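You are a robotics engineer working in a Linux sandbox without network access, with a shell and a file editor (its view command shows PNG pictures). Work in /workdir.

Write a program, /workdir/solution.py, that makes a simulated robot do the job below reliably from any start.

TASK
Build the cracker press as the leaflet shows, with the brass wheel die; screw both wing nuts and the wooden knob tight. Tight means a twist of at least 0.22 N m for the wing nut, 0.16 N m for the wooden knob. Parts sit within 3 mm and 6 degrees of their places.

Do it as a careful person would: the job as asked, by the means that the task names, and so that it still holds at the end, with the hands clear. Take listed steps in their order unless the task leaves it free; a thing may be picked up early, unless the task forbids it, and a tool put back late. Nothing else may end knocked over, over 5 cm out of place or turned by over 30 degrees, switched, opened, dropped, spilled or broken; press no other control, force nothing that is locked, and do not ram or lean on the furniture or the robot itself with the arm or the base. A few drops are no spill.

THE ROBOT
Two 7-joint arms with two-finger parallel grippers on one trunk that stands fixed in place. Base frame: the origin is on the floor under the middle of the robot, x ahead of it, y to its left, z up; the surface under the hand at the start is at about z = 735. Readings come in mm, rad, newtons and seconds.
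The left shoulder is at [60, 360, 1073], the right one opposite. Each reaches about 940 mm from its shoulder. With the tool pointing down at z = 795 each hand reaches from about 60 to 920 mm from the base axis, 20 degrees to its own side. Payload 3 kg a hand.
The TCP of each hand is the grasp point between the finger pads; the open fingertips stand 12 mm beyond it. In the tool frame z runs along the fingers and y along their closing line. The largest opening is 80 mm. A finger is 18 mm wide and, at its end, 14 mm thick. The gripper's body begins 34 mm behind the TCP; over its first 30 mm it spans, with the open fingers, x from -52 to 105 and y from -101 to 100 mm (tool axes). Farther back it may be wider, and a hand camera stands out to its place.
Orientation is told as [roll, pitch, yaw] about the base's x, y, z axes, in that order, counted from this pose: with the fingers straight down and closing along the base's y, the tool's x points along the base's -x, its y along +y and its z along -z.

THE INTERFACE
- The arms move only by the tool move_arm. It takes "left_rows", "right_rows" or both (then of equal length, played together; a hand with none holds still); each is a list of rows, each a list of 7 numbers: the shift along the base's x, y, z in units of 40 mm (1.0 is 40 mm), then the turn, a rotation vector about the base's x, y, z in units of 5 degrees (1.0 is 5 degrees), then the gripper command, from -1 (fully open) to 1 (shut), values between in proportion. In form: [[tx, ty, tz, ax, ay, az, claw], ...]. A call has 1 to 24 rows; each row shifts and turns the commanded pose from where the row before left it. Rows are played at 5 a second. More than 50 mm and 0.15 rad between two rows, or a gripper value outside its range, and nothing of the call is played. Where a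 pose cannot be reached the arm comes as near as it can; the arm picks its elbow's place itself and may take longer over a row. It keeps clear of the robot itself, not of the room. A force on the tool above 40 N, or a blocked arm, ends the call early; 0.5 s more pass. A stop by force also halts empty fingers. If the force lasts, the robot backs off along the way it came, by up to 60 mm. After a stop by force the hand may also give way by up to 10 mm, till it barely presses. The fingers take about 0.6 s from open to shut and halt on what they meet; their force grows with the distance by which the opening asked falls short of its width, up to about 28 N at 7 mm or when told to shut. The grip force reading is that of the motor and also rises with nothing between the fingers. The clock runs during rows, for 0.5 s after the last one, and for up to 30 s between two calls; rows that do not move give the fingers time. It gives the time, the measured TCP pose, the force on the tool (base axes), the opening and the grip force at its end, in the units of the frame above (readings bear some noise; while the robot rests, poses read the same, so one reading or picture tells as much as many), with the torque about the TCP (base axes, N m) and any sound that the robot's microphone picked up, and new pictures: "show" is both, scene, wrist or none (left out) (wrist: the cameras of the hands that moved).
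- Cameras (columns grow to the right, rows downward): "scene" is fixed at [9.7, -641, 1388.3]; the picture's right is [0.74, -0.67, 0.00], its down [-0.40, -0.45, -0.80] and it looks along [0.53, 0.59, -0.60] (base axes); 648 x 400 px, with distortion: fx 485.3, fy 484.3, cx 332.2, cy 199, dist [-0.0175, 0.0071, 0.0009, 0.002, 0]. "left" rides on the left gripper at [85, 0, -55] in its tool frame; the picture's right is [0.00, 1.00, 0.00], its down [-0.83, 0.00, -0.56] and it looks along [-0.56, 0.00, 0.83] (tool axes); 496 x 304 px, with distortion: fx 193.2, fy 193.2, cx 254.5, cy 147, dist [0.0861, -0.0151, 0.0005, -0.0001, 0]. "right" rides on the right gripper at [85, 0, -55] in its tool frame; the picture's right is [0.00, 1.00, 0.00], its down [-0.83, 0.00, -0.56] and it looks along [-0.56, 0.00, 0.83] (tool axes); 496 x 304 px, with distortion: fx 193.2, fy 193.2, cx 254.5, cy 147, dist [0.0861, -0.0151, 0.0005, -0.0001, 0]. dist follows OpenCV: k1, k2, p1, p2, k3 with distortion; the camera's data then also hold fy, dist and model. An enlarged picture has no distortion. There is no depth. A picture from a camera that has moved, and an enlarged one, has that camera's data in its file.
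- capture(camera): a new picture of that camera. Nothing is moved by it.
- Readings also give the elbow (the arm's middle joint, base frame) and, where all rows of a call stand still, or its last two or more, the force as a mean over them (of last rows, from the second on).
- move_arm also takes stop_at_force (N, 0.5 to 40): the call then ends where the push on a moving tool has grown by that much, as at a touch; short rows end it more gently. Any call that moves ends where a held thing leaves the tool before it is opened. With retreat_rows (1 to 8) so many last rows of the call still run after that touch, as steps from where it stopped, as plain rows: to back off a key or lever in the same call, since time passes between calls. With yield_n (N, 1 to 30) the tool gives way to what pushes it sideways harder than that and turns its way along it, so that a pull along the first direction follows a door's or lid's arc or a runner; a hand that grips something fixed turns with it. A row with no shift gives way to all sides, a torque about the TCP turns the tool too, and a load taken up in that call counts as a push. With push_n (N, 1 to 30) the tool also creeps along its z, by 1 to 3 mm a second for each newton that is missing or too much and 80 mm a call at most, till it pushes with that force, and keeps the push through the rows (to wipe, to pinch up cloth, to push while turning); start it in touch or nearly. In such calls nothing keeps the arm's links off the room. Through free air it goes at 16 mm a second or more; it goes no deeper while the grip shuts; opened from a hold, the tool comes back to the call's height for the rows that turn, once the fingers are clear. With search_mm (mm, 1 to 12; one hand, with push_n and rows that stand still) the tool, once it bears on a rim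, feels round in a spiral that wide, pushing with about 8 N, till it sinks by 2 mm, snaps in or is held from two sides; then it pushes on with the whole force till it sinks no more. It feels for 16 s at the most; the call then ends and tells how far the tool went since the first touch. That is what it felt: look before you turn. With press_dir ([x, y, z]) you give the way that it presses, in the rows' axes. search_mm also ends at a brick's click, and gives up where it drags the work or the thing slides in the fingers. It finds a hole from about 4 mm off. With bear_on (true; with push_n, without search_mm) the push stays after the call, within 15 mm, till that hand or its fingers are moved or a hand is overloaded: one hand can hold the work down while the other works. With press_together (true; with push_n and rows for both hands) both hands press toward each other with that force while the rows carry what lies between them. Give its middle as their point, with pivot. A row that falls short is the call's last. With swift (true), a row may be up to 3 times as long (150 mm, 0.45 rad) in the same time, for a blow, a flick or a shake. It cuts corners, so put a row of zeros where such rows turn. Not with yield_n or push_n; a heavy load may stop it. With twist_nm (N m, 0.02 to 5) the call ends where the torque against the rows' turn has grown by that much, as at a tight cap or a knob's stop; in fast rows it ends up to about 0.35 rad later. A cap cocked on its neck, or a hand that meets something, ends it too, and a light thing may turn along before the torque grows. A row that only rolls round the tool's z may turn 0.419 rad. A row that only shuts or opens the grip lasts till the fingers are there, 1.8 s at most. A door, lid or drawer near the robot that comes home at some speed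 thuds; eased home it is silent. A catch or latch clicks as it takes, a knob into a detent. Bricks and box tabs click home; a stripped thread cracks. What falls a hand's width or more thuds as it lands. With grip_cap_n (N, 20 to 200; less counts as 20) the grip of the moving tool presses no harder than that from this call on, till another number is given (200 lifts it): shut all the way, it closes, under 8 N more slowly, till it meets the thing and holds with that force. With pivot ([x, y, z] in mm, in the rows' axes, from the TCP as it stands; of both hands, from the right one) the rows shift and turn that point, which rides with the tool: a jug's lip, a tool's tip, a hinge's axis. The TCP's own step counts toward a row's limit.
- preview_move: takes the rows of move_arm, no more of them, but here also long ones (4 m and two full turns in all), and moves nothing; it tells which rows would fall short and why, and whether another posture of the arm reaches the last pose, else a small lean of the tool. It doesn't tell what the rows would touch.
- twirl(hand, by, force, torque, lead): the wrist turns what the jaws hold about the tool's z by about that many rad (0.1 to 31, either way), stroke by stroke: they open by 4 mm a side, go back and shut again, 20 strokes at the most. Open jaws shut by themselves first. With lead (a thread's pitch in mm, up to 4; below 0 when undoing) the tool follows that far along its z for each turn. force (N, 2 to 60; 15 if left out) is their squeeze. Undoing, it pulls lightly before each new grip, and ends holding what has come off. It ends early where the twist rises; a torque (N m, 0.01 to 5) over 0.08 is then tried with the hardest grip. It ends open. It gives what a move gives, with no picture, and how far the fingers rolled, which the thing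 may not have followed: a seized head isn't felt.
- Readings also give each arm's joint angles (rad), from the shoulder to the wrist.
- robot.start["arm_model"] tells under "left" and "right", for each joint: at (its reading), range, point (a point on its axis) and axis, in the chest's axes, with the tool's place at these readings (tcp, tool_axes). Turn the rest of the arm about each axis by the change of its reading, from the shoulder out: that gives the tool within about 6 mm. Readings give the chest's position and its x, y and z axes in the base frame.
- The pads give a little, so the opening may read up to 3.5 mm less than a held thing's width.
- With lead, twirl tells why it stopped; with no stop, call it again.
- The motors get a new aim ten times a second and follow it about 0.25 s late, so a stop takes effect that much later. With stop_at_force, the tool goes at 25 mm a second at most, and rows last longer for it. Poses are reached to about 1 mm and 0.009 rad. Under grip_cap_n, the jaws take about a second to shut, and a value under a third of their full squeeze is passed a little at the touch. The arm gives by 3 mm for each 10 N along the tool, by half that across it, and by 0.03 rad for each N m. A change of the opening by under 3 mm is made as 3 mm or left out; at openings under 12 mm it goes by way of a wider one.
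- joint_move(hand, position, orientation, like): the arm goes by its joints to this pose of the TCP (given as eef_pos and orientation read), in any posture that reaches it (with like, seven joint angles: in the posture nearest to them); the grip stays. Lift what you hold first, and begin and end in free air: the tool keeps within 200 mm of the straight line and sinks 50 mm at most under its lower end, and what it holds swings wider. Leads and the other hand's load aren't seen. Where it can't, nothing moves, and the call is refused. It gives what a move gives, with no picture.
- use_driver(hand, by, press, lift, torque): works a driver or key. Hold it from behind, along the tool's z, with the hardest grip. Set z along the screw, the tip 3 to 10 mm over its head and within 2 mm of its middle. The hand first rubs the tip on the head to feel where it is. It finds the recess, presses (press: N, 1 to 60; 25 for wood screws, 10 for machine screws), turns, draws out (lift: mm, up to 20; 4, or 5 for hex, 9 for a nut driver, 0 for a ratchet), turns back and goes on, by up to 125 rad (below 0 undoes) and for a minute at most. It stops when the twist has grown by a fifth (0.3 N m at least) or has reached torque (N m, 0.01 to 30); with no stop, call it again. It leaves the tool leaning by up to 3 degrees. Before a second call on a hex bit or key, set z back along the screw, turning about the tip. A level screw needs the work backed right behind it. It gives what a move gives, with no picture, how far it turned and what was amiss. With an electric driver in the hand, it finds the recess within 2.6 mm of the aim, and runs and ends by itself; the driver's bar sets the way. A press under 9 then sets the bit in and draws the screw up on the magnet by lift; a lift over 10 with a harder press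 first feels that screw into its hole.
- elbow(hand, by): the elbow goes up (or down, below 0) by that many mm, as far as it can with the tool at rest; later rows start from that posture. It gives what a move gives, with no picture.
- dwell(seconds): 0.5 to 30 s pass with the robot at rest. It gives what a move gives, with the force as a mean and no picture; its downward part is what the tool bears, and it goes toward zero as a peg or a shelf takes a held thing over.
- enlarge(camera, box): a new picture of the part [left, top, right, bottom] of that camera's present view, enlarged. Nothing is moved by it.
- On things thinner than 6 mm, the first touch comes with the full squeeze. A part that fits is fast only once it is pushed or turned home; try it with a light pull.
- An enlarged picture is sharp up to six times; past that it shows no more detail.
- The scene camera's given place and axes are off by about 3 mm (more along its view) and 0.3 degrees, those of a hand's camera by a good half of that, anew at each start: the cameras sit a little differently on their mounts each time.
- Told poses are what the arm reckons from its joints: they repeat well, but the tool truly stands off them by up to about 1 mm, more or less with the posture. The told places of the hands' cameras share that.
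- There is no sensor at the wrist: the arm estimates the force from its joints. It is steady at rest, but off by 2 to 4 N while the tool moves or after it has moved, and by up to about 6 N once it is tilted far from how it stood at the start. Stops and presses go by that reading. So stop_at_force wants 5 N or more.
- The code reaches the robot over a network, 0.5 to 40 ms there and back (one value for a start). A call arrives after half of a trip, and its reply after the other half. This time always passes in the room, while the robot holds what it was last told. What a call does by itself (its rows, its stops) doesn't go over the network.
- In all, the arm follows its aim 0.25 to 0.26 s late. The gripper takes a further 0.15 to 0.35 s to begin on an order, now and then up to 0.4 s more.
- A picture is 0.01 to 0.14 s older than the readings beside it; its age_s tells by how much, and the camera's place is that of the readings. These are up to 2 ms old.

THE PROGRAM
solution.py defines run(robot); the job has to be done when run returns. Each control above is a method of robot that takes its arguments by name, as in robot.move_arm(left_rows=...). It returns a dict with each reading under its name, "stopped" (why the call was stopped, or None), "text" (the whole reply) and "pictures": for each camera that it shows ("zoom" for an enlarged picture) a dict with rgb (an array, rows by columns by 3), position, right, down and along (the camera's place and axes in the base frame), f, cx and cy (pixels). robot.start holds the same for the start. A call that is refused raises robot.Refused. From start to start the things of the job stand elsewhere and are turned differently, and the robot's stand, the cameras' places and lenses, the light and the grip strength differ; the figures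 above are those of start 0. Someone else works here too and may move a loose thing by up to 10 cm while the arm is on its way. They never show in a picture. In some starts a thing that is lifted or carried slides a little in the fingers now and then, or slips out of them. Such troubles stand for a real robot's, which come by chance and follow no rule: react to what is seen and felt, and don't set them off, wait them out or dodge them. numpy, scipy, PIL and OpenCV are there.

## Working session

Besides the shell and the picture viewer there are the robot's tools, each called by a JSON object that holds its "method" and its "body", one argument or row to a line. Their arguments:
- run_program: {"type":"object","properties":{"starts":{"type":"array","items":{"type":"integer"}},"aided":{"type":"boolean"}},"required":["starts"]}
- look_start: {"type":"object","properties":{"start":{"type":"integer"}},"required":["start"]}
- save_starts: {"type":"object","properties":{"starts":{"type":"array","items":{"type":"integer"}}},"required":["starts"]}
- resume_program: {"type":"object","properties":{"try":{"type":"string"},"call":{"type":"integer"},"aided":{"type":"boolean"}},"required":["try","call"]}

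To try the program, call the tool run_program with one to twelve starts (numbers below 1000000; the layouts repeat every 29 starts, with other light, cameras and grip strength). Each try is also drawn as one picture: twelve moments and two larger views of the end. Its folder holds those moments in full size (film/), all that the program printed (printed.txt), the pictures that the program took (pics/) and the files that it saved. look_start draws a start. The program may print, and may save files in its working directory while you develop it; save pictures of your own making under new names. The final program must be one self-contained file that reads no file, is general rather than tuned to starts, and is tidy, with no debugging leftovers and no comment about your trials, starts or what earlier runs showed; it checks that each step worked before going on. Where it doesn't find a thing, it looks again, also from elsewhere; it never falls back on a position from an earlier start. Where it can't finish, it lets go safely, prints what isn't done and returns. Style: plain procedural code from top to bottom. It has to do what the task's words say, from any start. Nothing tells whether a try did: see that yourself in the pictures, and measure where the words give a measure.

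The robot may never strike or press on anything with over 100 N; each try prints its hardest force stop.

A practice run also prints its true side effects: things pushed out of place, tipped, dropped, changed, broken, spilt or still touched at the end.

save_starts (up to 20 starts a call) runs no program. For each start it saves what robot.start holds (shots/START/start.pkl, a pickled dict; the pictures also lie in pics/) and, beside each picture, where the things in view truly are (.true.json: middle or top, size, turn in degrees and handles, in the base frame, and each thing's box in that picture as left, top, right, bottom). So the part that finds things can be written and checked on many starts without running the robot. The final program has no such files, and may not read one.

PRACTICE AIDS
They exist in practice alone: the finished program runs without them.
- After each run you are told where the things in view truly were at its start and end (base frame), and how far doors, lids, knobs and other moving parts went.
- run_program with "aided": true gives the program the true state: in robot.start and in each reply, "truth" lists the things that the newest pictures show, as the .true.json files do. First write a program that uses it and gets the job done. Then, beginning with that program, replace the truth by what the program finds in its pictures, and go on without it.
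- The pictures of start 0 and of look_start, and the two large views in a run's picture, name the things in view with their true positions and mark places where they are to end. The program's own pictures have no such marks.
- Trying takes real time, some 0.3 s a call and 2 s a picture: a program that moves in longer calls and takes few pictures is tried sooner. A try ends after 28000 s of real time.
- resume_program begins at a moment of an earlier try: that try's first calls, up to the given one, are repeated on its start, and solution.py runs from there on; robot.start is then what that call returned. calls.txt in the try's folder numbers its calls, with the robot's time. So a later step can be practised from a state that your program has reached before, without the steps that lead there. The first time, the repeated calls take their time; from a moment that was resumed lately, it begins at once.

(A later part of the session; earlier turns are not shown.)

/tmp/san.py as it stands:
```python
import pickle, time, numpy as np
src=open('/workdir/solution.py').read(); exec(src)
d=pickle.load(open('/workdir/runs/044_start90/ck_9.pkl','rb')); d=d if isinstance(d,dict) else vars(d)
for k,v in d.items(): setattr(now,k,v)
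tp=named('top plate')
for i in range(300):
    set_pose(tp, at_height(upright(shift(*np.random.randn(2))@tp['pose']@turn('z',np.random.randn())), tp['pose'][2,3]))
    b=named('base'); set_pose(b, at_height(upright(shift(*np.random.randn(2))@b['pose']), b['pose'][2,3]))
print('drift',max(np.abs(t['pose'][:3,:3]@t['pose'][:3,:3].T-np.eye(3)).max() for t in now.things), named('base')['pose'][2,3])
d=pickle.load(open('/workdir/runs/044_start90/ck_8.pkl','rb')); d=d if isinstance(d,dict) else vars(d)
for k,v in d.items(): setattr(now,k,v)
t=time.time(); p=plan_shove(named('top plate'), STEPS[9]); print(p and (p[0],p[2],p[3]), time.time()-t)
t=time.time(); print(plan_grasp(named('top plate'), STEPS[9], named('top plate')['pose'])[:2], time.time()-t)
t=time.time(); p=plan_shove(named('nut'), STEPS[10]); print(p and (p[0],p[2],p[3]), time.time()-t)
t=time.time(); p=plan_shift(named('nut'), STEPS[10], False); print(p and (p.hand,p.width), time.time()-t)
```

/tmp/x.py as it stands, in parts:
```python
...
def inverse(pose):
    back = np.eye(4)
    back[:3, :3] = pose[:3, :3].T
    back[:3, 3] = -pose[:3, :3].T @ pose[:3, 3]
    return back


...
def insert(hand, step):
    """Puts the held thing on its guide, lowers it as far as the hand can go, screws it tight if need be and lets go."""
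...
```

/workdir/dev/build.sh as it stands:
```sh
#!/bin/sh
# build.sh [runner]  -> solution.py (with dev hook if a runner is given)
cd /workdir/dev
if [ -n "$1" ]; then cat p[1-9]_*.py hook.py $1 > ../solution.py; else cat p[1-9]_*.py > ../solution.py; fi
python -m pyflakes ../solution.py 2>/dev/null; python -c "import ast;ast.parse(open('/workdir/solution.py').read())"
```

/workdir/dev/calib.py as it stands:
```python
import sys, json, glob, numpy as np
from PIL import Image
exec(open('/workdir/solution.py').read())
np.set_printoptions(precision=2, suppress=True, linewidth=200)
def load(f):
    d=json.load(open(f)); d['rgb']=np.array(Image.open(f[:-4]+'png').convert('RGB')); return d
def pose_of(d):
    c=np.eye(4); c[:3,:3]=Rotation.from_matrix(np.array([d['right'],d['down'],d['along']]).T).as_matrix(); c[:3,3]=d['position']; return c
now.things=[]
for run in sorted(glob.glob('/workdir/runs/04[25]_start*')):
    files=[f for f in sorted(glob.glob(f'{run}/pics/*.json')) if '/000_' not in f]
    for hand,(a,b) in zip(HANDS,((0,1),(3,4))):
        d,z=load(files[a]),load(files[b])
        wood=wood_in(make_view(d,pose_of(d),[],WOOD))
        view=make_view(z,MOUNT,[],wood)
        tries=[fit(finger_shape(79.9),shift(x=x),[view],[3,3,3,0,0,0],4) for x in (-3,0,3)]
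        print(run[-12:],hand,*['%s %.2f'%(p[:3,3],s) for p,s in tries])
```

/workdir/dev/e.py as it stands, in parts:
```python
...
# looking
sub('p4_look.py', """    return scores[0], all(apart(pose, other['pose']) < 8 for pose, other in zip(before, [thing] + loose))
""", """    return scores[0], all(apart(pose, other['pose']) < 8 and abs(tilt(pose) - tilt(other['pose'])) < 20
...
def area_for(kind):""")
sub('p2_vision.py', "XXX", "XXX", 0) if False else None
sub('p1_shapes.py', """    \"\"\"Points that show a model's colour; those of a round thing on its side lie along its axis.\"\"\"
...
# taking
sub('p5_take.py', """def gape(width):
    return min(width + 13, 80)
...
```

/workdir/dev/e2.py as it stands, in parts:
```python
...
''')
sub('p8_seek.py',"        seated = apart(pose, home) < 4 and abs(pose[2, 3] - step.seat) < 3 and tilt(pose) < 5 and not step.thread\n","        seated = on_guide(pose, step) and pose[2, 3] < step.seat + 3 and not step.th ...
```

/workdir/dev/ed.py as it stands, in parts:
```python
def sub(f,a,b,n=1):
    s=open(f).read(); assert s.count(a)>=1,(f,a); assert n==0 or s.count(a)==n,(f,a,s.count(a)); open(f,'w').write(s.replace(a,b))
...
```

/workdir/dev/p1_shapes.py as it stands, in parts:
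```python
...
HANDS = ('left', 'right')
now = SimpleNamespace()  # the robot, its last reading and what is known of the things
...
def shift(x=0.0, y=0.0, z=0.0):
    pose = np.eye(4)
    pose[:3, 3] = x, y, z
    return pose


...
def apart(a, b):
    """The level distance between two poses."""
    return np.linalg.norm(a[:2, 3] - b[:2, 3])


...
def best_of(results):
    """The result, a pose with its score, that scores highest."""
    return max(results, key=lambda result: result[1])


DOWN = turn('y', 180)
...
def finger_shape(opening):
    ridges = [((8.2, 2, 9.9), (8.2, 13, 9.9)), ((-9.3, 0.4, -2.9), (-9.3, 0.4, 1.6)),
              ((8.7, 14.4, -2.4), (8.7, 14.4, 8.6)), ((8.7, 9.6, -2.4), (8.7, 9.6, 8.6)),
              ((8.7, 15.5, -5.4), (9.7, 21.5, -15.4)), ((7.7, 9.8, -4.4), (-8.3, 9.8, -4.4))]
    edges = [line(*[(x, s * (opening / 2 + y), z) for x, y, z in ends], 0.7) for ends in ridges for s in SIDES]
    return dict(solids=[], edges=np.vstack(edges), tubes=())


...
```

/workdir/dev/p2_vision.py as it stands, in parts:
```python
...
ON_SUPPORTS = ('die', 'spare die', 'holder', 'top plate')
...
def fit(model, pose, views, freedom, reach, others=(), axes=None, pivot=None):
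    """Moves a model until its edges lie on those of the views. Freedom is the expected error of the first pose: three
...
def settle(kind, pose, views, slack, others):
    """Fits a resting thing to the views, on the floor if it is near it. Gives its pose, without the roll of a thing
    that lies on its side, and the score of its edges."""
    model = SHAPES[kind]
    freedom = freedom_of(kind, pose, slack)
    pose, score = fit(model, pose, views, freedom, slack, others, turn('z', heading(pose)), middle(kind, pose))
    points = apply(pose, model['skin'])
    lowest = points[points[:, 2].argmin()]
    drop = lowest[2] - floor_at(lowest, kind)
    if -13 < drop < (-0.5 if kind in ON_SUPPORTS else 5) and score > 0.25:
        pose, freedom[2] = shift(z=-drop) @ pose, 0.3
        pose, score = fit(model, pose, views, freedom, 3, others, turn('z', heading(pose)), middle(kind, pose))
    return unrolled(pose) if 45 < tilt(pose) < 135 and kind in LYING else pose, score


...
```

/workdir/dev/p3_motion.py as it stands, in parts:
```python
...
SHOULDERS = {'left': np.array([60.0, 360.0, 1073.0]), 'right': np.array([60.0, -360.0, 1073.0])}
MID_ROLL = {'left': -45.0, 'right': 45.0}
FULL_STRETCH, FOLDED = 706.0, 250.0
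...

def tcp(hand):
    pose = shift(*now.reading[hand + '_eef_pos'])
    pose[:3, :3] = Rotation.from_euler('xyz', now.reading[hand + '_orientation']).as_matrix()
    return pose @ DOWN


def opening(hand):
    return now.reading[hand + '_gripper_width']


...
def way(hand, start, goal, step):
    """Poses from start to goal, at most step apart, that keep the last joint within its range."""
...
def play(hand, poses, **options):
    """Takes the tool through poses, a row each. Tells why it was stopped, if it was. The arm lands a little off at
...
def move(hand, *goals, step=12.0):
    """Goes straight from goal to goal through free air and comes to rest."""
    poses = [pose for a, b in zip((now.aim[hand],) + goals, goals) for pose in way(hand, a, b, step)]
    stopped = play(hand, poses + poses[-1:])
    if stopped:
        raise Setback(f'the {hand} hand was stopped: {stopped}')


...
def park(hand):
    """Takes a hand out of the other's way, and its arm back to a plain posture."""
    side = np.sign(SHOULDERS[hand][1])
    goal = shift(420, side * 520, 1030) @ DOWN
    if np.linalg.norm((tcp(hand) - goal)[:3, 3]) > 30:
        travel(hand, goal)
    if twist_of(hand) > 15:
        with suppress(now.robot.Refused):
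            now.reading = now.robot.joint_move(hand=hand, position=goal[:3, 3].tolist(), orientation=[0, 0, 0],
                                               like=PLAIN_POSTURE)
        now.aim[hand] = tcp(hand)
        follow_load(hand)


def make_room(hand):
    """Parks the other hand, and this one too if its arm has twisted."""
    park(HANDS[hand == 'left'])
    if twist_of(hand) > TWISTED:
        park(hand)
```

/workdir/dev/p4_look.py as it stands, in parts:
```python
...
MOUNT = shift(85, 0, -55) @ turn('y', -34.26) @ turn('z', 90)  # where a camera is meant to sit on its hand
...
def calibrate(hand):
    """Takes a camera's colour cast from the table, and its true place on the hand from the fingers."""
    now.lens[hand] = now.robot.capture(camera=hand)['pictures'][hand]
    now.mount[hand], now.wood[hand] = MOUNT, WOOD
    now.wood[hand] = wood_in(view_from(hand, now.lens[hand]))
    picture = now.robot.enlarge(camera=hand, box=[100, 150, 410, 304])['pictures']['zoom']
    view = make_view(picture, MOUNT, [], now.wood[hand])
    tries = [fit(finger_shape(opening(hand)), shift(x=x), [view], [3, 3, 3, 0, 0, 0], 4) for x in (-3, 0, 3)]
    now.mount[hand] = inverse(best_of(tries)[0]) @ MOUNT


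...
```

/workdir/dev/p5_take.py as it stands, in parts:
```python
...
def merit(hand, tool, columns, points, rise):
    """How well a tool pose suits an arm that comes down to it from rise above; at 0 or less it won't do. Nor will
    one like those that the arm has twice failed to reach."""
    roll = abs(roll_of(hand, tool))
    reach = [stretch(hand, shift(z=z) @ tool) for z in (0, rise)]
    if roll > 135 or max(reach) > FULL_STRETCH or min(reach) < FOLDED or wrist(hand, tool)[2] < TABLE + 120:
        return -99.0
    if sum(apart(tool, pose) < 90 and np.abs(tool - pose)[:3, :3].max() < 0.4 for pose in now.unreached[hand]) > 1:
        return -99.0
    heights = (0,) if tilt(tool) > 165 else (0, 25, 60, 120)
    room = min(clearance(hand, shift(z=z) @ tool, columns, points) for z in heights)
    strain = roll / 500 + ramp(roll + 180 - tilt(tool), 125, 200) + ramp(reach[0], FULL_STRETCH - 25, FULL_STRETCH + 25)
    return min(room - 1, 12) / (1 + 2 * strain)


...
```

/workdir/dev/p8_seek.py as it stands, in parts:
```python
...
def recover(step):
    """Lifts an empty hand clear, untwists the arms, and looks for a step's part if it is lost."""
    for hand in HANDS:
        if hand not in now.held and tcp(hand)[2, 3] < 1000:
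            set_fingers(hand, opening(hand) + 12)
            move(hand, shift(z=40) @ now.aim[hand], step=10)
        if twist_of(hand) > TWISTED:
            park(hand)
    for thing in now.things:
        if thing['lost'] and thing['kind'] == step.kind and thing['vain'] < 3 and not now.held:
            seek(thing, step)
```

View /workdir/runs/045_start104/pics/003_zoom.png

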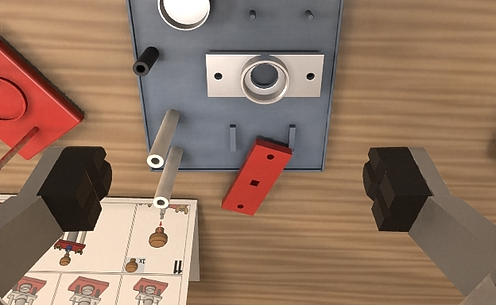

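```bash
cd /workdir/dev && cat > /tmp/e3.py <<'EOF'
import sys; sys.path.insert(0,'/workdir/dev')
from ed import *
sub('p4_look.py', """    tries = [fit(finger_shape(opening(hand)), shift(x=x), [view], [3, 3, 3, 0, 0, 0], 4) for x in (-3, 0, 3)]
    now.mount[hand] = inverse(best_of(tries)[0]) @ MOUNT
""", """    firsts = [shift(*place) for place in product((0, -2.5, 2.5, -5, 5), (0, -2, 2), (0, -3.5, 3.5))]
    tries = [fit(finger_shape(opening(hand)), first, [view], [3, 3, 3, 0, 0, 0], 3) for first in firsts]
    pose, score = best_of(tries)
    now.mount[hand] = inverse(pose) @ MOUNT if score > 0.7 else MOUNT
""")
sub('p2_vision.py', "    if -13 < drop < (-0.5 if kind in ON_SUPPORTS else 5) and score > 0.25:",
 "    if kind == 'base' or -13 < drop < (-0.5 if kind in ON_SUPPORTS else 5) and score > 0.25:")
sub('p3_motion.py', "MID_ROLL = ", "PARKING = {'left': shift(420, 520, 1030) @ DOWN, 'right': shift(420, -520, 1030) @ DOWN}\nMID_ROLL = ")
sub('p3_motion.py', """    side = np.sign(SHOULDERS[hand][1])
    goal = shift(420, side * 520, 1030) @ DOWN
""", """    goal = PARKING[hand]
""")
sub('p3_motion.py', "    park(HANDS[hand == 'left'])\n", "    park(other_than(hand))\n")
sub('p3_motion.py', "def tcp(hand):", "def other_than(hand):\n    return HANDS[hand == 'left']\n\n\ndef tcp(hand):")
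sub('p5_take.py', '''at 0 or less it won't do. Nor will
    one like those that the arm has twice failed to reach."""''', '''at 0 or less it won't do. Nor will
    one beside the other hand's parking place, or one like those that the arm has twice failed to reach."""''')
sub('p5_take.py', """        return -99.0
    if sum(apart""", """        return -99.0
    if apart(tool, PARKING[other_than(hand)]) < 240:
        return -99.0
    if sum(apart""")
sub('p8_seek.py', """            move(hand, shift(z=40) @ now.aim[hand], step=10)
""", """            if play(hand, way(hand, now.aim[hand], shift(z=40) @ now.aim[hand], 10)):
                park(hand)
""")
EOF
python3 /tmp/e3.py && ./build.sh && sed -i 's/        tries=\[fit.*/        tries=sorted([fit(finger_shape(79.9),shift(*pl),[view],[3,3,3,0,0,0],3) for pl in product((0,-2.5,2.5,-5,5),(0,-2,2),(0,-3.5,3.5))],key=lambda r:-r[1]); n=sum(s>0.8 for p,s in tries); tries=tries[:1]/; s/print(run\[-12:\],hand,/print(run[-12:],hand,n,/' calib.py && (time python3 calib.py) > /tmp/cal.txt 2>&1 & 
cd /workdir/dev; sleep 3; time python3 replay.py 045_start104; wait; cat /tmp/cal.txt
```

```text
find leaflet (747.9 25.0 735.6 h-2.1 t0.0) 0.52
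find base (568.1 -9.3 735.2 h36.5 t0.0) 0.61
find left tray (553.2 288.3 734.9 h-89.8 t0.0) 0.41
find right tray (507.5 -268.5 734.9 h-94.4 t0.0) 0.45
find ring (556.9 -263.2 741.0 h-0.0 t0.0) 0.70
find die (488.5 -266.1 745.3 h-0.0 t0.0) 0.60
find top plate (703.0 311.8 744.1 h158.2 t6.6) 0.80
find holder (535.2 322.5 748.4 h89.8 t0.5) 0.58
find knob (492.3 -345.0 740.9 h0.0 t0.0) 0.67
find white spacer (599.7 202.3 741.0 h-0.0 t0.0) 0.67
find white spacer (659.7 202.3 741.1 h0.0 t0.0) 0.66
find plunger (556.9 -364.0 741.0 h58.8 t0.0) 0.60
find barrel (613.6 -196.2 741.0 h0.0 t0.0) 0.30
find barrel (613.7 -196.2 741.0 h0.0 t0.0) 0.33
find barrel (613.7 -196.2 741.0 h0.0 t0.0) 0.35
find spare die (494.3 -189.6 748.1 h-0.0 t0.0) 0.43
find dish (446.4 232.7 740.8 h0.0 t0.0) 0.47
find black spacer (392.3 369.9 734.9 h0.0 t0.0) 0.70
find black spacer (510.8 184.6 741.1 h-0.0 t0.0) 0.56
find nut (398.9 -162.7 749.3 h8.9 t89.9) 0.58
find nut (394.1 -248.3 749.3 h121.3 t90.0) 0.56
(392.3 369.9 734.9 h0.0 t0.0) (np.float64(7.685235594278314), 'left')
(510.8 184.6 741.1 h-0.0 t0.0) (np.float64(7.3332889831202905), 'left')
/042_start20 left 15 [ 1.97  0.08 -2.94] 0.99
/042_start20 right 15 [-2.92 -0.2   2.77] 0.96
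/042_start21 left 14 [-3.29  1.09  3.28] 0.97
/042_start21 right 12 [1.76 2.64 1.07] 0.96
/042_start22 left 9 [-3.57 -1.17  4.31] 0.88
/042_start22 right 18 [ 0.46 -0.2   0.6 ] 0.95
/042_start23 left 20 [ 0.69 -0.26  0.37] 0.97
/042_start23 right 14 [-0.34  2.07  0.77] 0.94
/042_start24 left 20 [-0.71 -0.2   0.18] 0.95
/042_start24 right 14 [ 2.74  0.15 -2.19] 0.93
/042_start25 left 16 [-2.36  1.02  2.2 ] 0.96
/042_start25 right 13 [ 0.94 -1.6  -0.65] 0.96
/042_start26 left 15 [ 1.04  0.62 -1.9 ] 0.96
/042_start26 right 17 [-1.09 -0.67 -0.26] 0.96
/042_start27 left 13 [ 1.63  0.62 -0.85] 0.96
/042_start27 right 13 [ 0.21 -1.85 -0.98] 0.98
045_start100 left 14 [ 0.29 -1.63 -0.02] 0.99
045_start100 right 15 [ 0.7  -1.23  1.51] 0.98
045_start101 left 15 [ 0.62  1.1  -1.48] 0.96
045_start101 right 12 [-0.73  1.    2.1 ] 0.94
045_start102 left 14 [-1.87  0.75 -0.24] 0.96
045_start102 right 13 [-1.1   0.56  3.59] 0.97
045_start103 left 12 [ 2.    0.83 -1.71] 0.97
045_start103 right 11 [-2.39 -0.01  5.34] 0.93
045_start104 left 5 [ 1.19 -3.31 -2.73] 0.95
045_start104 right 10 [-1.55 -1.69  5.12] 0.95
045_start105 left 16 [ 0.54 -0.62  2.19] 0.95
045_start105 right 10 [ 0.88 -1.54 -2.11] 0.97
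045_start106 left 16 [ 2.77 -0.55 -0.37] 0.98
045_start106 right 16 [-2.98  1.12  1.92] 0.93
/045_start28 left 14 [ 0.48 -0.75 -2.14] 0.94
/045_start28 right 15 [-0.11  0.1  -1.32] 0.93

real	0m45.006s
user	0m44.353s
sys	0m0.344s
real	0m56.559s
user	1m39.616s
sys	0m0.622s
```

```bash
cd /workdir/dev && sed -i 's/product((0, -2.5, 2.5, -5, 5), (0, -2, 2), (0, -3.5, 3.5))/product((0, -2.5, 2.5, -5, 5), (0, -2, 2, -4, 4), (0, -3.5, 3.5))/' p4_look.py && ./build.sh && awk 'length>120{print FILENAME": "FNR": "length}' ../solution.py; python3 /tmp/lint.py | head -2; python3 /tmp/san.py; diff bak/final_045.py ../solution.py; cp ../solution.py bak/final_046.py
```

```text
unused []
dups []
drift 5.229594535194337e-12 735.1222089456311
('left', array([34.95146702,  1.84253978,  0.        ]), 10) 1.7764027118682861
(np.float64(13.332156457491779), 'left') 0.01368093490600586
('right', array([34.23396779, -7.28254418,  0.        ]), 0) 1.4780776500701904
('right', 37) 3.5836005210876465
545c545
<     if -13 < drop < (-0.5 if kind in ON_SUPPORTS else 5) and score > 0.25:
---
>     if kind == 'base' or -13 < drop < (-0.5 if kind in ON_SUPPORTS else 5) and score > 0.25:
614a615
> PARKING = {'left': shift(420, 520, 1030) @ DOWN, 'right': shift(420, -520, 1030) @ DOWN}
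636a638,641
> def other_than(hand):
>     return HANDS[hand == 'left']
> 
> 
840,841c845
<     side = np.sign(SHOULDERS[hand][1])
<     goal = shift(420, side * 520, 1030) @ DOWN
---
>     goal = PARKING[hand]
854c858
<     park(HANDS[hand == 'left'])
---
>     park(other_than(hand))
914,915c918,921
<     tries = [fit(finger_shape(opening(hand)), shift(x=x), [view], [3, 3, 3, 0, 0, 0], 4) for x in (-3, 0, 3)]
<     now.mount[hand] = inverse(best_of(tries)[0]) @ MOUNT
---
>     firsts = [shift(*place) for place in product((0, -2.5, 2.5, -5, 5), (0, -2, 2, -4, 4), (0, -3.5, 3.5))]
>     tries = [fit(finger_shape(opening(hand)), first, [view], [3, 3, 3, 0, 0, 0], 3) for first in firsts]
>     pose, score = best_of(tries)
>     now.mount[hand] = inverse(pose) @ MOUNT if score > 0.7 else MOUNT
1042c1048
<     one like those that the arm has twice failed to reach."""
---
>     one beside the other hand's parking place, or one like those that the arm has twice failed to reach."""
1046a1053,1054
>     if apart(tool, PARKING[other_than(hand)]) < 240:
>         return -99.0
1764c1772,1773
<             move(hand, shift(z=40) @ now.aim[hand], step=10)
---
>             if play(hand, way(hand, now.aim[hand], shift(z=40) @ now.aim[hand], 10)):
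>                 park(hand)
```

{"method": "run_program", "body": {
  "starts": [104,116,117,118,119,120,121,122]
}}

```text
start 104: the program ran to its end; ended at 1193 s after 589 calls; force stops 0; side effects: cp nut1 on the floor; picture: runs/046_start104/film.png
truly, at the start (base frame, mm): press base middle [569.0, -7.0, 830.0], turned -144.0 degrees; steel drip dish middle [447.0, 234.0, 750.0], turned 134.0 degrees; short black spacer middle [392.0, 372.0, 758.0], turned -144.0 degrees; long white spacer middle [600.0, 205.0, 786.0], turned -90.0 degrees; short black spacer middle [511.0, 187.0, 764.0], turned -109.0 degrees; long white spacer middle [660.0, 205.0, 786.0], turned -90.0 degrees; die holder middle [535.0, 325.0, 761.0], turned -90.0 degrees; red top plate middle [704.0, 315.0, 750.0], turned -22.0 degrees; brass wheel die middle [488.0, -266.0, 752.0], turned -95.0 degrees; press barrel middle [613.0, -196.0, 781.0], turned 15.0 degrees; plunger middle [556.0, -363.0, 811.0], turned -100.0 degrees; blue stop ring middle [557.0, -262.0, 748.0], turned -4.0 degrees; wing nut middle [400.0, -172.0, 749.0], turned 10.0 degrees; wing nut middle [403.0, -242.0, 749.0], turned 122.0 degrees; wooden knob middle [491.0, -344.0, 761.0], turned -95.0 degrees; press parts tray middle [555.0, 290.0, 747.0], turned -90.0 degrees
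truly, at the end (base frame, mm): press base middle [569.0, -7.0, 830.0], turned -144.0 degrees; steel drip dish middle [570.0, -8.0, 762.0], turned 101.0 degrees; short black spacer middle [614.0, 27.0, 776.0], turned -68.0 degrees; long white spacer middle [524.0, -40.0, 852.0], turned -134.0 degrees; short black spacer middle [524.0, -40.0, 776.0], turned -160.0 degrees; die holder middle [569.0, -8.0, 811.0], turned -143.0 degrees; red top plate middle [570.0, -7.0, 903.0], turned -144.0 degrees; press barrel middle [570.0, -7.0, 857.0], turned 40.0 degrees; plunger middle [571.0, -7.0, 887.0], turned -144.0 degrees; blue stop ring middle [557.0, -262.0, 748.0], turned -5.0 degrees; wing nut middle [524.0, -40.0, 920.0], turned 149.0 degrees; wing nut middle [477.0, -144.0, 10.0], turned 141.0 degrees; wooden knob middle [492.0, -344.0, 761.0], turned -95.0 degrees; yellow t-shirt middle [599.0, 736.0, 770.0], its own corners (two of the hem, then the upper outer ends) [[624.0, 676.0, 736.0], [576.0, 727.0, 736.0], [610.0, 842.0, 736.0], [638.0, 760.0, 736.0]], the middle of its top edge [621.0, 752.0, 812.0], 17% lying open; press parts tray middle [555.0, 290.0, 747.0], turned -90.0 degrees; press fittings tray middle [508.0, -267.0, 741.0], turned -95.0 degrees
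black spacer: the black spacer slipped out of the fingers
top plate: the top plate slipped out of the fingers
nut: the nut is not between the fingers
nut: the left hand was stopped: the pose is out of its reach
nut: the left hand was stopped: the pose is out of its reach
nut: the left hand was stopped: the pose is out of its reach
nut: the left hand was stopped: the pose is out of its reach
nut: the left hand was stopped: the pose is out of its reach
nut: the left hand was stopped: the pose is out of its reach
nut: the left hand was stopped: the pose is out of its reach
nut: the left hand was stopped: the pose is out of its reach
nut: the left hand was stopped: the pose is out of its reach
nut: the left hand was stopped: the pose is out of its reach
nut: the left hand was stopped: the pose is out of its reach
Not done: nut, ring, knob

start 116: the program ran to its end; ended at 1116 s after 627 calls; force stops 0; side effects: none; picture: runs/046_start116/film.png
truly, at the start (base frame, mm): press base middle [538.0, -72.0, 830.0], turned -158.0 degrees; steel drip dish middle [539.0, 108.0, 750.0], turned -73.0 degrees; short black spacer middle [433.0, 117.0, 764.0], turned 180.0 degrees; long white spacer middle [598.0, 104.0, 786.0], turned -94.0 degrees; short black spacer middle [481.0, 228.0, 764.0], turned -152.0 degrees; long white spacer middle [658.0, 100.0, 786.0], turned -94.0 degrees; die holder middle [542.0, 229.0, 761.0], turned -94.0 degrees; red top plate middle [704.0, 224.0, 751.0], turned -83.0 degrees; brass wheel die middle [554.0, -361.0, 752.0], turned -89.0 degrees; press barrel middle [652.0, -284.0, 781.0], turned -89.0 degrees; plunger middle [622.0, -368.0, 811.0], turned -112.0 degrees; blue stop ring middle [477.0, -437.0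, 748.0], turned -89.0 degrees; wing nut middle [515.0, -459.0, 749.0], turned 98.0 degrees; wing nut middle [476.0, -357.0, 751.0], turned -89.0 degrees; wooden knob middle [585.0, -447.0, 761.0], turned 83.0 degrees; steel ribbon die middle [552.0, -283.0, 752.0], turned -89.0 degrees
truly, at the end (base frame, mm): press base middle [538.0, -72.0, 830.0], turned -158.0 degrees; steel drip dish middle [539.0, -73.0, 762.0], turned -55.0 degrees; short black spacer middle [486.0, -93.0, 776.0], turned 167.0 degrees; long white spacer middle [487.0, -93.0, 852.0], turned -112.0 degrees; short black spacer middle [590.0, -51.0, 776.0], turned 155.0 degrees; long white spacer middle [591.0, -51.0, 852.0], turned -117.0 degrees; die holder middle [539.0, -72.0, 811.0], turned -158.0 degrees; red top plate middle [539.0, -72.0, 903.0], turned -158.0 degrees; press barrel middle [539.0, -72.0, 857.0], turned -69.0 degrees; plunger middle [539.0, -72.0, 887.0], turned -66.0 degrees; blue stop ring middle [539.0, -72.0, 916.0], turned -47.0 degrees; wing nut middle [590.0, -51.0, 920.0], turned -51.0 degrees; wing nut middle [487.0, -93.0, 920.0], turned -48.0 degrees; wooden knob middle [539.0, -72.0, 965.0], turned -141.0 degrees; yellow t-shirt middle [599.0, 636.0, 770.0], its own corners (two of the hem, then the upper outer ends) [[624.0, 576.0, 736.0], [576.0, 627.0, 736.0], [610.0, 742.0, 736.0], [638.0, 660.0, 736.0]], the middle of its top edge [621.0, 652.0, 812.0], 17% lying open; press fittings tray middle [574.0, -360.0, 741.0], turned -89.0 degrees
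nut: the nut slipped out of the fingers
nut: the nut slipped out of the fingers
The press is built.

start 117: the program ran to its end; ended at 1060 s after 593 calls; force stops 0; side effects: none; picture: runs/046_start117/film.png
truly, at the start (base frame, mm): press base middle [517.0, -72.0, 830.0], turned 35.0 degrees; steel drip dish middle [470.0, 115.0, 750.0], turned -90.0 degrees; short black spacer middle [395.0, 271.0, 758.0], turned -25.0 degrees; long white spacer middle [600.0, 105.0, 786.0], turned -90.0 degrees; short black spacer middle [444.0, 229.0, 764.0], turned 96.0 degrees; long white spacer middle [660.0, 105.0, 786.0], turned -90.0 degrees; die holder middle [535.0, 225.0, 761.0], turned -90.0 degrees; red top plate middle [711.0, 218.0, 749.0], turned 28.0 degrees; brass wheel die middle [531.0, -372.0, 752.0], turned -98.0 degrees; press barrel middle [617.0, -294.0, 781.0], turned 16.0 degrees; plunger middle [428.0, -430.0, 811.0], turned -70.0 degrees; blue stop ring middle [588.0, -453.0, 748.0], turned 43.0 degrees; wing nut middle [428.0, -203.0, 743.0], turned -50.0 degrees; wing nut middle [469.0, -344.0, 749.0], turned 161.0 degrees; wooden knob middle [518.0, -468.0, 761.0], turned -113.0 degrees; steel ribbon die middle [542.0, -294.0, 752.0], turned -98.0 degrees
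truly, at the end (base frame, mm): press base middle [517.0, -73.0, 830.0], turned 35.0 degrees; steel drip dish middle [517.0, -73.0, 762.0], turned -82.0 degrees; short black spacer middle [471.0, -104.0, 776.0], turned -35.0 degrees; long white spacer middle [472.0, -104.0, 852.0], turned -100.0 degrees; short black spacer middle [564.0, -41.0, 776.0], turned 74.0 degrees; long white spacer middle [563.0, -41.0, 852.0], turned -100.0 degrees; die holder middle [518.0, -73.0, 811.0], turned -145.0 degrees; red top plate middle [518.0, -72.0, 903.0], turned -145.0 degrees; press barrel middle [518.0, -72.0, 857.0], turned 41.0 degrees; plunger middle [518.0, -73.0, 887.0], turned -53.0 degrees; blue stop ring middle [518.0, -73.0, 916.0], turned 84.0 degrees; wing nut middle [563.0, -41.0, 920.0], turned -49.0 degrees; wing nut middle [471.0, -104.0, 920.0], turned 130.0 degrees; wooden knob middle [518.0, -73.0, 965.0], turned 27.0 degrees; yellow t-shirt middle [599.0, 636.0, 770.0], its own corners (two of the hem, then the upper outer ends) [[624.0, 576.0, 736.0], [576.0, 627.0, 736.0], [610.0, 742.0, 736.0], [638.0, 660.0, 736.0]], the middle of its top edge [621.0, 652.0, 812.0], 17% lying open; press fittings tray middle [552.0, -375.0, 741.0], turned -98.0 degrees
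barrel: the barrel does not go on
The press is built.

start 118: the program ran to its end; ended at 1028 s after 611 calls; force stops 0; side effects: none; picture: runs/046_start118/film.png
truly, at the start (base frame, mm): press base middle [701.0, -72.0, 830.0], turned 168.0 degrees; steel drip dish middle [623.0, 99.0, 750.0], turned -88.0 degrees; short black spacer middle [581.0, 284.0, 764.0], turned -13.0 degrees; long white spacer middle [753.0, 93.0, 786.0], turned -88.0 degrees; short black spacer middle [774.0, 217.0, 764.0], turned 104.0 degrees; long white spacer middle [813.0, 95.0, 786.0], turned -88.0 degrees; die holder middle [684.0, 211.0, 761.0], turned -88.0 degrees; red top plate middle [879.0, 213.0, 747.0], turned -51.0 degrees; brass wheel die middle [661.0, -375.0, 752.0], turned -82.0 degrees; press barrel middle [730.0, -305.0, 781.0], turned -178.0 degrees; plunger middle [724.0, -396.0, 811.0], turned 108.0 degrees; blue stop ring middle [595.0, -461.0, 748.0], turned -82.0 degrees; wing nut middle [546.0, -226.0, 743.0], turned 115.0 degrees; wing nut middle [583.0, -382.0, 751.0], turned -82.0 degrees; wooden knob middle [708.0, -477.0, 761.0], turned 96.0 degrees; press parts tray middle [706.0, 177.0, 747.0], turned -88.0 degrees
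truly, at the end (base frame, mm): press base middle [655.0, -37.0, 830.0], turned 167.0 degrees; steel drip dish middle [656.0, -37.0, 762.0], turned -113.0 degrees; short black spacer middle [710.0, -49.0, 776.0], turned -44.0 degrees; long white spacer middle [710.0, -49.0, 852.0], turned -76.0 degrees; short black spacer middle [600.0, -25.0, 776.0], turned 77.0 degrees; long white spacer middle [601.0, -24.0, 852.0], turned -121.0 degrees; die holder middle [656.0, -37.0, 811.0], turned -13.0 degrees; red top plate middle [655.0, -37.0, 903.0], turned -13.0 degrees; press barrel middle [655.0, -37.0, 857.0], turned 164.0 degrees; plunger middle [655.0, -37.0, 887.0], turned 168.0 degrees; blue stop ring middle [655.0, -37.0, 916.0], turned -59.0 degrees; wing nut middle [601.0, -24.0, 920.0], turned -51.0 degrees; wing nut middle [710.0, -49.0, 920.0], turned -61.0 degrees; wooden knob middle [655.0, -37.0, 965.0], turned -137.0 degrees; press fittings tray middle [681.0, -372.0, 741.0], turned -82.0 degrees; steel ribbon die middle [649.0, -298.0, 752.0], turned -82.0 degrees
The press is built.

start 119: the program ran to its end; ended at 1013 s after 588 calls; force stops 0; side effects: none; picture: runs/046_start119/film.png
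truly, at the start (base frame, mm): press base middle [663.0, -17.0, 830.0], turned 3.0 degrees; steel drip dish middle [573.0, 211.0, 750.0], turned -89.0 degrees; short black spacer middle [731.0, 391.0, 764.0], turned 179.0 degrees; long white spacer middle [703.0, 203.0, 786.0], turned -89.0 degrees; short black spacer middle [701.0, 321.0, 764.0], turned 145.0 degrees; long white spacer middle [763.0, 204.0, 786.0], turned -89.0 degrees; die holder middle [636.0, 322.0, 761.0], turned -89.0 degrees; red top plate middle [786.0, 323.0, 750.0], turned 90.0 degrees; brass wheel die middle [625.0, -270.0, 752.0], turned -81.0 degrees; press barrel middle [688.0, -208.0, 781.0], turned -5.0 degrees; plunger middle [721.0, -288.0, 811.0], turned -103.0 degrees; blue stop ring middle [560.0, -356.0, 748.0], turned -81.0 degrees; wing nut middle [506.0, -179.0, 749.0], turned -109.0 degrees; wing nut middle [534.0, -250.0, 749.0], turned 78.0 degrees; wooden knob middle [685.0, -368.0, 761.0], turned 102.0 degrees; steel ribbon die middle [613.0, -193.0, 752.0], turned -81.0 degrees
truly, at the end (base frame, mm): press base middle [663.0, -18.0, 830.0], turned 3.0 degrees; steel drip dish middle [662.0, -17.0, 762.0], turned -47.0 degrees; short black spacer middle [719.0, -15.0, 776.0], turned 153.0 degrees; long white spacer middle [607.0, -21.0, 852.0], turned -71.0 degrees; short black spacer middle [607.0, -21.0, 776.0], turned 116.0 degrees; long white spacer middle [719.0, -15.0, 852.0], turned -67.0 degrees; die holder middle [663.0, -18.0, 811.0], turned -177.0 degrees; red top plate middle [663.0, -18.0, 903.0], turned -178.0 degrees; press barrel middle [663.0, -18.0, 857.0], turned -17.0 degrees; plunger middle [663.0, -18.0, 887.0], turned -85.0 degrees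; blue stop ring middle [663.0, -18.0, 916.0], turned -47.0 degrees; wing nut middle [719.0, -15.0, 920.0], turned 120.0 degrees; wing nut middle [607.0, -20.0, 920.0], turned -54.0 degrees; wooden knob middle [663.0, -18.0, 965.0], turned -136.0 degrees; yellow t-shirt middle [699.0, 736.0, 770.0], its own corners (two of the hem, then the upper outer ends) [[724.0, 676.0, 736.0], [676.0, 727.0, 736.0], [710.0, 842.0, 736.0], [738.0, 760.0, 736.0]], the middle of its top edge [721.0, 752.0, 812.0], 17% lying open; press parts tray middle [656.0, 287.0, 747.0], turned -89.0 degrees
The press is built.

start 120: the program ran to its end; ended at 1678 s after 852 calls; force stops 2, the hardest at 40 N; side effects: none; picture: runs/046_start120/film.png
truly, at the start (base frame, mm): press base middle [649.0, 79.0, 830.0], turned -11.0 degrees; steel drip dish middle [613.0, 252.0, 750.0], turned -59.0 degrees; short black spacer middle [544.0, 405.0, 758.0], turned 140.0 degrees; long white spacer middle [767.0, 250.0, 786.0], turned -89.0 degrees; short black spacer middle [626.0, 353.0, 764.0], turned -89.0 degrees; long white spacer middle [827.0, 250.0, 786.0], turned -89.0 degrees; die holder middle [700.0, 369.0, 761.0], turned -89.0 degrees; red top plate middle [862.0, 365.0, 751.0], turned -161.0 degrees; brass wheel die middle [648.0, -245.0, 752.0], turned -108.0 degrees; press barrel middle [587.0, -319.0, 781.0], turned 106.0 degrees; plunger middle [742.0, -280.0, 811.0], turned -108.0 degrees; blue stop ring middle [701.0, -326.0, 748.0], turned -172.0 degrees; wing nut middle [700.0, -95.0, 743.0], turned 113.0 degrees; wing nut middle [566.0, -234.0, 749.0], turned -150.0 degrees; wooden knob middle [579.0, -164.0, 761.0], turned -90.0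 degrees; press parts tray middle [721.0, 334.0, 747.0], turned -89.0 degrees
truly, at the end (base frame, mm): press base middle [641.0, 70.0, 830.0], turned -12.0 degrees; steel drip dish middle [640.0, 71.0, 762.0], turned -55.0 degrees; short black spacer middle [696.0, 59.0, 776.0], turned 108.0 degrees; long white spacer middle [695.0, 59.0, 852.0], turned -87.0 degrees; short black spacer middle [586.0, 82.0, 776.0], turned -117.0 degrees; long white spacer middle [586.0, 82.0, 852.0], turned -92.0 degrees; die holder middle [641.0, 70.0, 811.0], turned -12.0 degrees; red top plate middle [641.0, 69.0, 903.0], turned 168.0 degrees; press barrel middle [641.0, 69.0, 857.0], turned -180.0 degrees; plunger middle [641.0, 70.0, 887.0], turned -102.0 degrees; blue stop ring middle [641.0, 69.0, 916.0], turned -164.0 degrees; wing nut middle [586.0, 81.0, 920.0], turned -42.0 degrees; wooden knob middle [641.0, 70.0, 965.0], turned 18.0 degrees
dish: the dish slipped out of the fingers
white spacer: the white spacer slipped out of the fingers
top plate: the top plate slipped out of the fingers
top plate: the top plate slipped out of the fingers
nut: the nut slipped out of the fingers
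nut: the nut slipped out of the fingers
nut: the nut slipped out of the fingers
The press is built.

start 121: the program ran to its end; ended at 1084 s after 615 calls; force stops 0; side effects: none; picture: runs/046_start121/film.png
truly, at the start (base frame, mm): press base middle [587.0, 99.0, 830.0], turned -148.0 degrees; steel drip dish middle [579.0, 259.0, 750.0], turned -53.0 degrees; short black spacer middle [445.0, 448.0, 758.0], turned -88.0 degrees; long white spacer middle [650.0, 255.0, 786.0], turned -90.0 degrees; short black spacer middle [515.0, 256.0, 764.0], turned 71.0 degrees; long white spacer middle [710.0, 255.0, 786.0], turned -90.0 degrees; die holder middle [784.0, 368.0, 753.0], turned 112.0 degrees; red top plate middle [685.0, 375.0, 755.0], turned -90.0 degrees; brass wheel die middle [547.0, -232.0, 752.0], turned -111.0 degrees; press barrel middle [667.0, -197.0, 781.0], turned -111.0 degrees; plunger middle [609.0, -256.0, 811.0], turned -24.0 degrees; blue stop ring middle [475.0, -160.0, 748.0], turned -66.0 degrees; wing nut middle [491.0, -90.0, 749.0], turned 65.0 degrees; wing nut middle [607.0, -328.0, 749.0], turned -145.0 degrees; wooden knob middle [506.0, -299.0, 761.0], turned -114.0 degrees; steel ribbon die middle [575.0, -159.0, 752.0], turned -111.0 degrees
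truly, at the end (base frame, mm): press base middle [587.0, 99.0, 830.0], turned -148.0 degrees; steel drip dish middle [587.0, 99.0, 762.0], turned -131.0 degrees; short black spacer middle [540.0, 68.0, 776.0], turned -135.0 degrees; long white spacer middle [540.0, 68.0, 852.0], turned -143.0 degrees; long white spacer middle [635.0, 128.0, 852.0], turned -143.0 degrees; die holder middle [587.0, 99.0, 811.0], turned 32.0 degrees; red top plate middle [587.0, 99.0, 903.0], turned -148.0 degrees; press barrel middle [587.0, 99.0, 857.0], turned -104.0 degrees; plunger middle [587.0, 99.0, 887.0], turned 33.0 degrees; blue stop ring middle [586.0, 98.0, 916.0], turned -135.0 degrees; wing nut middle [634.0, 129.0, 920.0], turned 137.0 degrees; wing nut middle [540.0, 69.0, 920.0], turned -44.0 degrees; wooden knob middle [587.0, 99.0, 965.0], turned 7.0 degrees; press parts tray middle [605.0, 340.0, 747.0], turned -90.0 degrees; press fittings tray middle [566.0, -239.0, 741.0], turned -111.0 degrees; yellow t-shirt middle [649.0, 786.0, 770.0], its own corners (two of the hem, then the upper outer ends) [[674.0, 726.0, 736.0], [626.0, 777.0, 736.0], [660.0, 892.0, 736.0], [688.0, 810.0, 736.0]], the middle of its top edge [671.0, 802.0, 812.0], 17% lying open
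nut: the nut slipped out of the fingers
The press is built.

start 122: the program ran to its end; ended at 1468 s after 740 calls; force stops 1, the hardest at 40 N; side effects: none; picture: runs/046_start122/film.png
truly, at the start (base frame, mm): press base middle [592.0, -41.0, 830.0], turned -107.0 degrees; steel drip dish middle [537.0, 136.0, 750.0], turned -7.0 degrees; short black spacer middle [704.0, 328.0, 764.0], turned -167.0 degrees; long white spacer middle [690.0, 138.0, 786.0], turned -91.0 degrees; short black spacer middle [615.0, 141.0, 764.0], turned -61.0 degrees; long white spacer middle [750.0, 137.0, 786.0], turned -91.0 degrees; die holder middle [628.0, 259.0, 761.0], turned -91.0 degrees; red top plate middle [762.0, 259.0, 752.0], turned 13.0 degrees; brass wheel die middle [616.0, -312.0, 752.0], turned -101.0 degrees; press barrel middle [728.0, -257.0, 781.0], turned -101.0 degrees; plunger middle [713.0, -336.0, 811.0], turned -101.0 degrees; blue stop ring middle [511.0, -355.0, 748.0], turned 5.0 degrees; wing nut middle [554.0, -404.0, 749.0], turned 27.0 degrees; wing nut middle [520.0, -283.0, 749.0], turned -134.0 degrees; wooden knob middle [648.0, -388.0, 761.0], turned 155.0 degrees; press parts tray middle [647.0, 224.0, 747.0], turned -91.0 degrees
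truly, at the end (base frame, mm): press base middle [593.0, -41.0, 830.0], turned -107.0 degrees; steel drip dish middle [593.0, -40.0, 762.0], turned -15.0 degrees; short black spacer middle [577.0, -95.0, 776.0], turned 156.0 degrees; long white spacer middle [577.0, -95.0, 852.0], turned -108.0 degrees; long white spacer middle [609.0, 12.0, 852.0], turned -103.0 degrees; die holder middle [593.0, -41.0, 811.0], turned -107.0 degrees; red top plate middle [593.0, -42.0, 903.0], turned -107.0 degrees; press barrel middle [593.0, -42.0, 857.0], turned -40.0 degrees; plunger middle [593.0, -42.0, 887.0], turned -106.0 degrees; blue stop ring middle [593.0, -43.0, 916.0], turned 89.0 degrees; wing nut middle [577.0, -95.0, 920.0], turned -51.0 degrees; wing nut middle [609.0, 12.0, 920.0], turned -47.0 degrees; wooden knob middle [593.0, -42.0, 965.0], turned -70.0 degrees; yellow t-shirt middle [699.0, 686.0, 770.0], its own corners (two of the hem, then the upper outer ends) [[723.0, 626.0, 736.0], [676.0, 677.0, 736.0], [710.0, 792.0, 736.0], [738.0, 711.0, 736.0]], the middle of its top edge [720.0, 702.0, 812.0], 17% lying open; press fittings tray middle [635.0, -316.0, 741.0], turned -101.0 degrees
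dish: the dish slipped out of the fingers
nut: the nut slipped out of the fingers
nut: the nut slipped out of the fingers
nut: the nut slipped out of the fingers
nut: the nut slipped out of the fingers
nut: the nut is not between the fingers
The press is built.
```

```bash
cd /workdir/runs/046_start104; ls film; tail -125 calls.txt | awk '{printf "%s:%s:%s  ", $1,$2,$4}'; echo; ls pics | grep png | tail -32 | tr '\n' ' '
```

```text
00_0s.png
01_53s.png
02_108s.png
03_148s.png
04_218s.png
05_275s.png
06_391s.png
07_488s.png
08_675s.png
09_832s.png
10_1084s.png
11_1193s.png
465:848.3:move_arm  466:848.4:capture  467:851.4:move_arm  468:851.4:enlarge  469:854.6:move_arm  470:856.5:move_arm  471:857.8:move_arm  472:859.0:move_arm  473:860.5:move_arm  474:864.8:move_arm  475:864.9:enlarge  476:868.0:move_arm  477:868.1:enlarge  478:871.3:move_arm  479:871.3:enlarge  480:881.3:move_arm  481:881.4:enlarge  482:884.5:move_arm  483:884.6:enlarge  484:887.6:move_arm  485:887.6:enlarge  486:900.2:move_arm  487:901.6:joint_move  488:907.1:move_arm  489:907.2:capture  490:910.7:move_arm  491:912.9:move_arm  492:918.2:move_arm  493:921.2:move_arm  494:922.3:move_arm  495:924.6:move_arm  496:924.7:capture  497:928.4:move_arm  498:928.4:capture  499:932.4:move_arm  500:934.5:move_arm  501:935.8:move_arm  502:937.0:move_arm  503:939.3:move_arm  504:939.4:capture  505:946.6:move_arm  506:947.7:move_arm  507:952.1:joint_move  508:957.6:move_arm  509:958.3:move_arm  510:958.3:capture  511:962.2:move_arm  512:964.4:move_arm  513:966.3:move_arm  514:967.3:move_arm  515:969.6:move_arm  516:969.6:capture  517:974.9:move_arm  518:976.0:move_arm  519:977.6:move_arm  520:984.1:move_arm  521:985.4:move_arm  522:986.7:joint_move  523:992.5:move_arm  524:997.6:move_arm  525:998.7:move_arm  526:1000.3:move_arm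  527:1006.2:move_arm  528:1008.8:move_arm  529:1013.3:joint_move  530:1019.6:move_arm  531:1022.0:move_arm  532:1023.1:move_arm  533:1024.0:move_arm  534:1029.4:move_arm  535:1031.7:move_arm  536:1038.4:move_arm  537:1039.5:move_arm  538:1041.0:move_arm  539:1046.7:move_arm  540:1051.5:joint_move  541:1058.4:move_arm  542:1059.5:move_arm  543:1061.1:move_arm  544:1066.4:move_arm  545:1067.9:joint_move  546:1075.1:move_arm  547:1075.8:move_arm  548:1075.8:capture  549:1079.7:move_arm  550:1081.9:move_arm  551:1083.0:move_arm  552:1084.0:move_arm  553:1086.3:move_arm  554:1086.3:capture  555:1093.5:move_arm  556:1094.6:move_arm  557:1096.0:joint_move  558:1101.9:move_arm  559:1102.6:move_arm  560:1102.6:capture  561:1106.0:move_arm  562:1107.1:move_arm  563:1108.7:move_arm  564:1114.1:move_arm  565:1115.2:move_arm  566:1116.4:joint_move  567:1123.6:move_arm  568:1124.3:move_arm  569:1124.3:capture  570:1127.6:move_arm  571:1128.7:move_arm  572:1130.2:move_arm  573:1135.7:move_arm  574:1136.9:move_arm  575:1138.1:joint_move  576:1144.5:move_arm  577:1145.6:move_arm  578:1147.2:move_arm  579:1152.5:move_arm  580:1158.7:move_arm  581:1159.8:move_arm  582:1161.4:move_arm  583:1166.8:move_arm  584:1173.9:move_arm  585:1175.0:move_arm  586:1176.6:move_arm  587:1181.8:move_arm  588:1188.1:move_arm  589:1193.3:move_arm  
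400_zoom.png 402_right.png 404_right.png 406_zoom.png 411_zoom.png 421_left.png 423_zoom.png 430_left.png 431_zoom.png 433_left.png 434_zoom.png 435_zoom.png 437_zoom.png 507_zoom.png 510_right.png 512_zoom.png 519_zoom.png 521_zoom.png 523_zoom.png 526_zoom.png 528_zoom.png 530_zoom.png 534_left.png 541_left.png 544_left.png 550_left.png 556_left.png 562_left.png 596_left.png 603_left.png 609_left.png 618_left.png 
```

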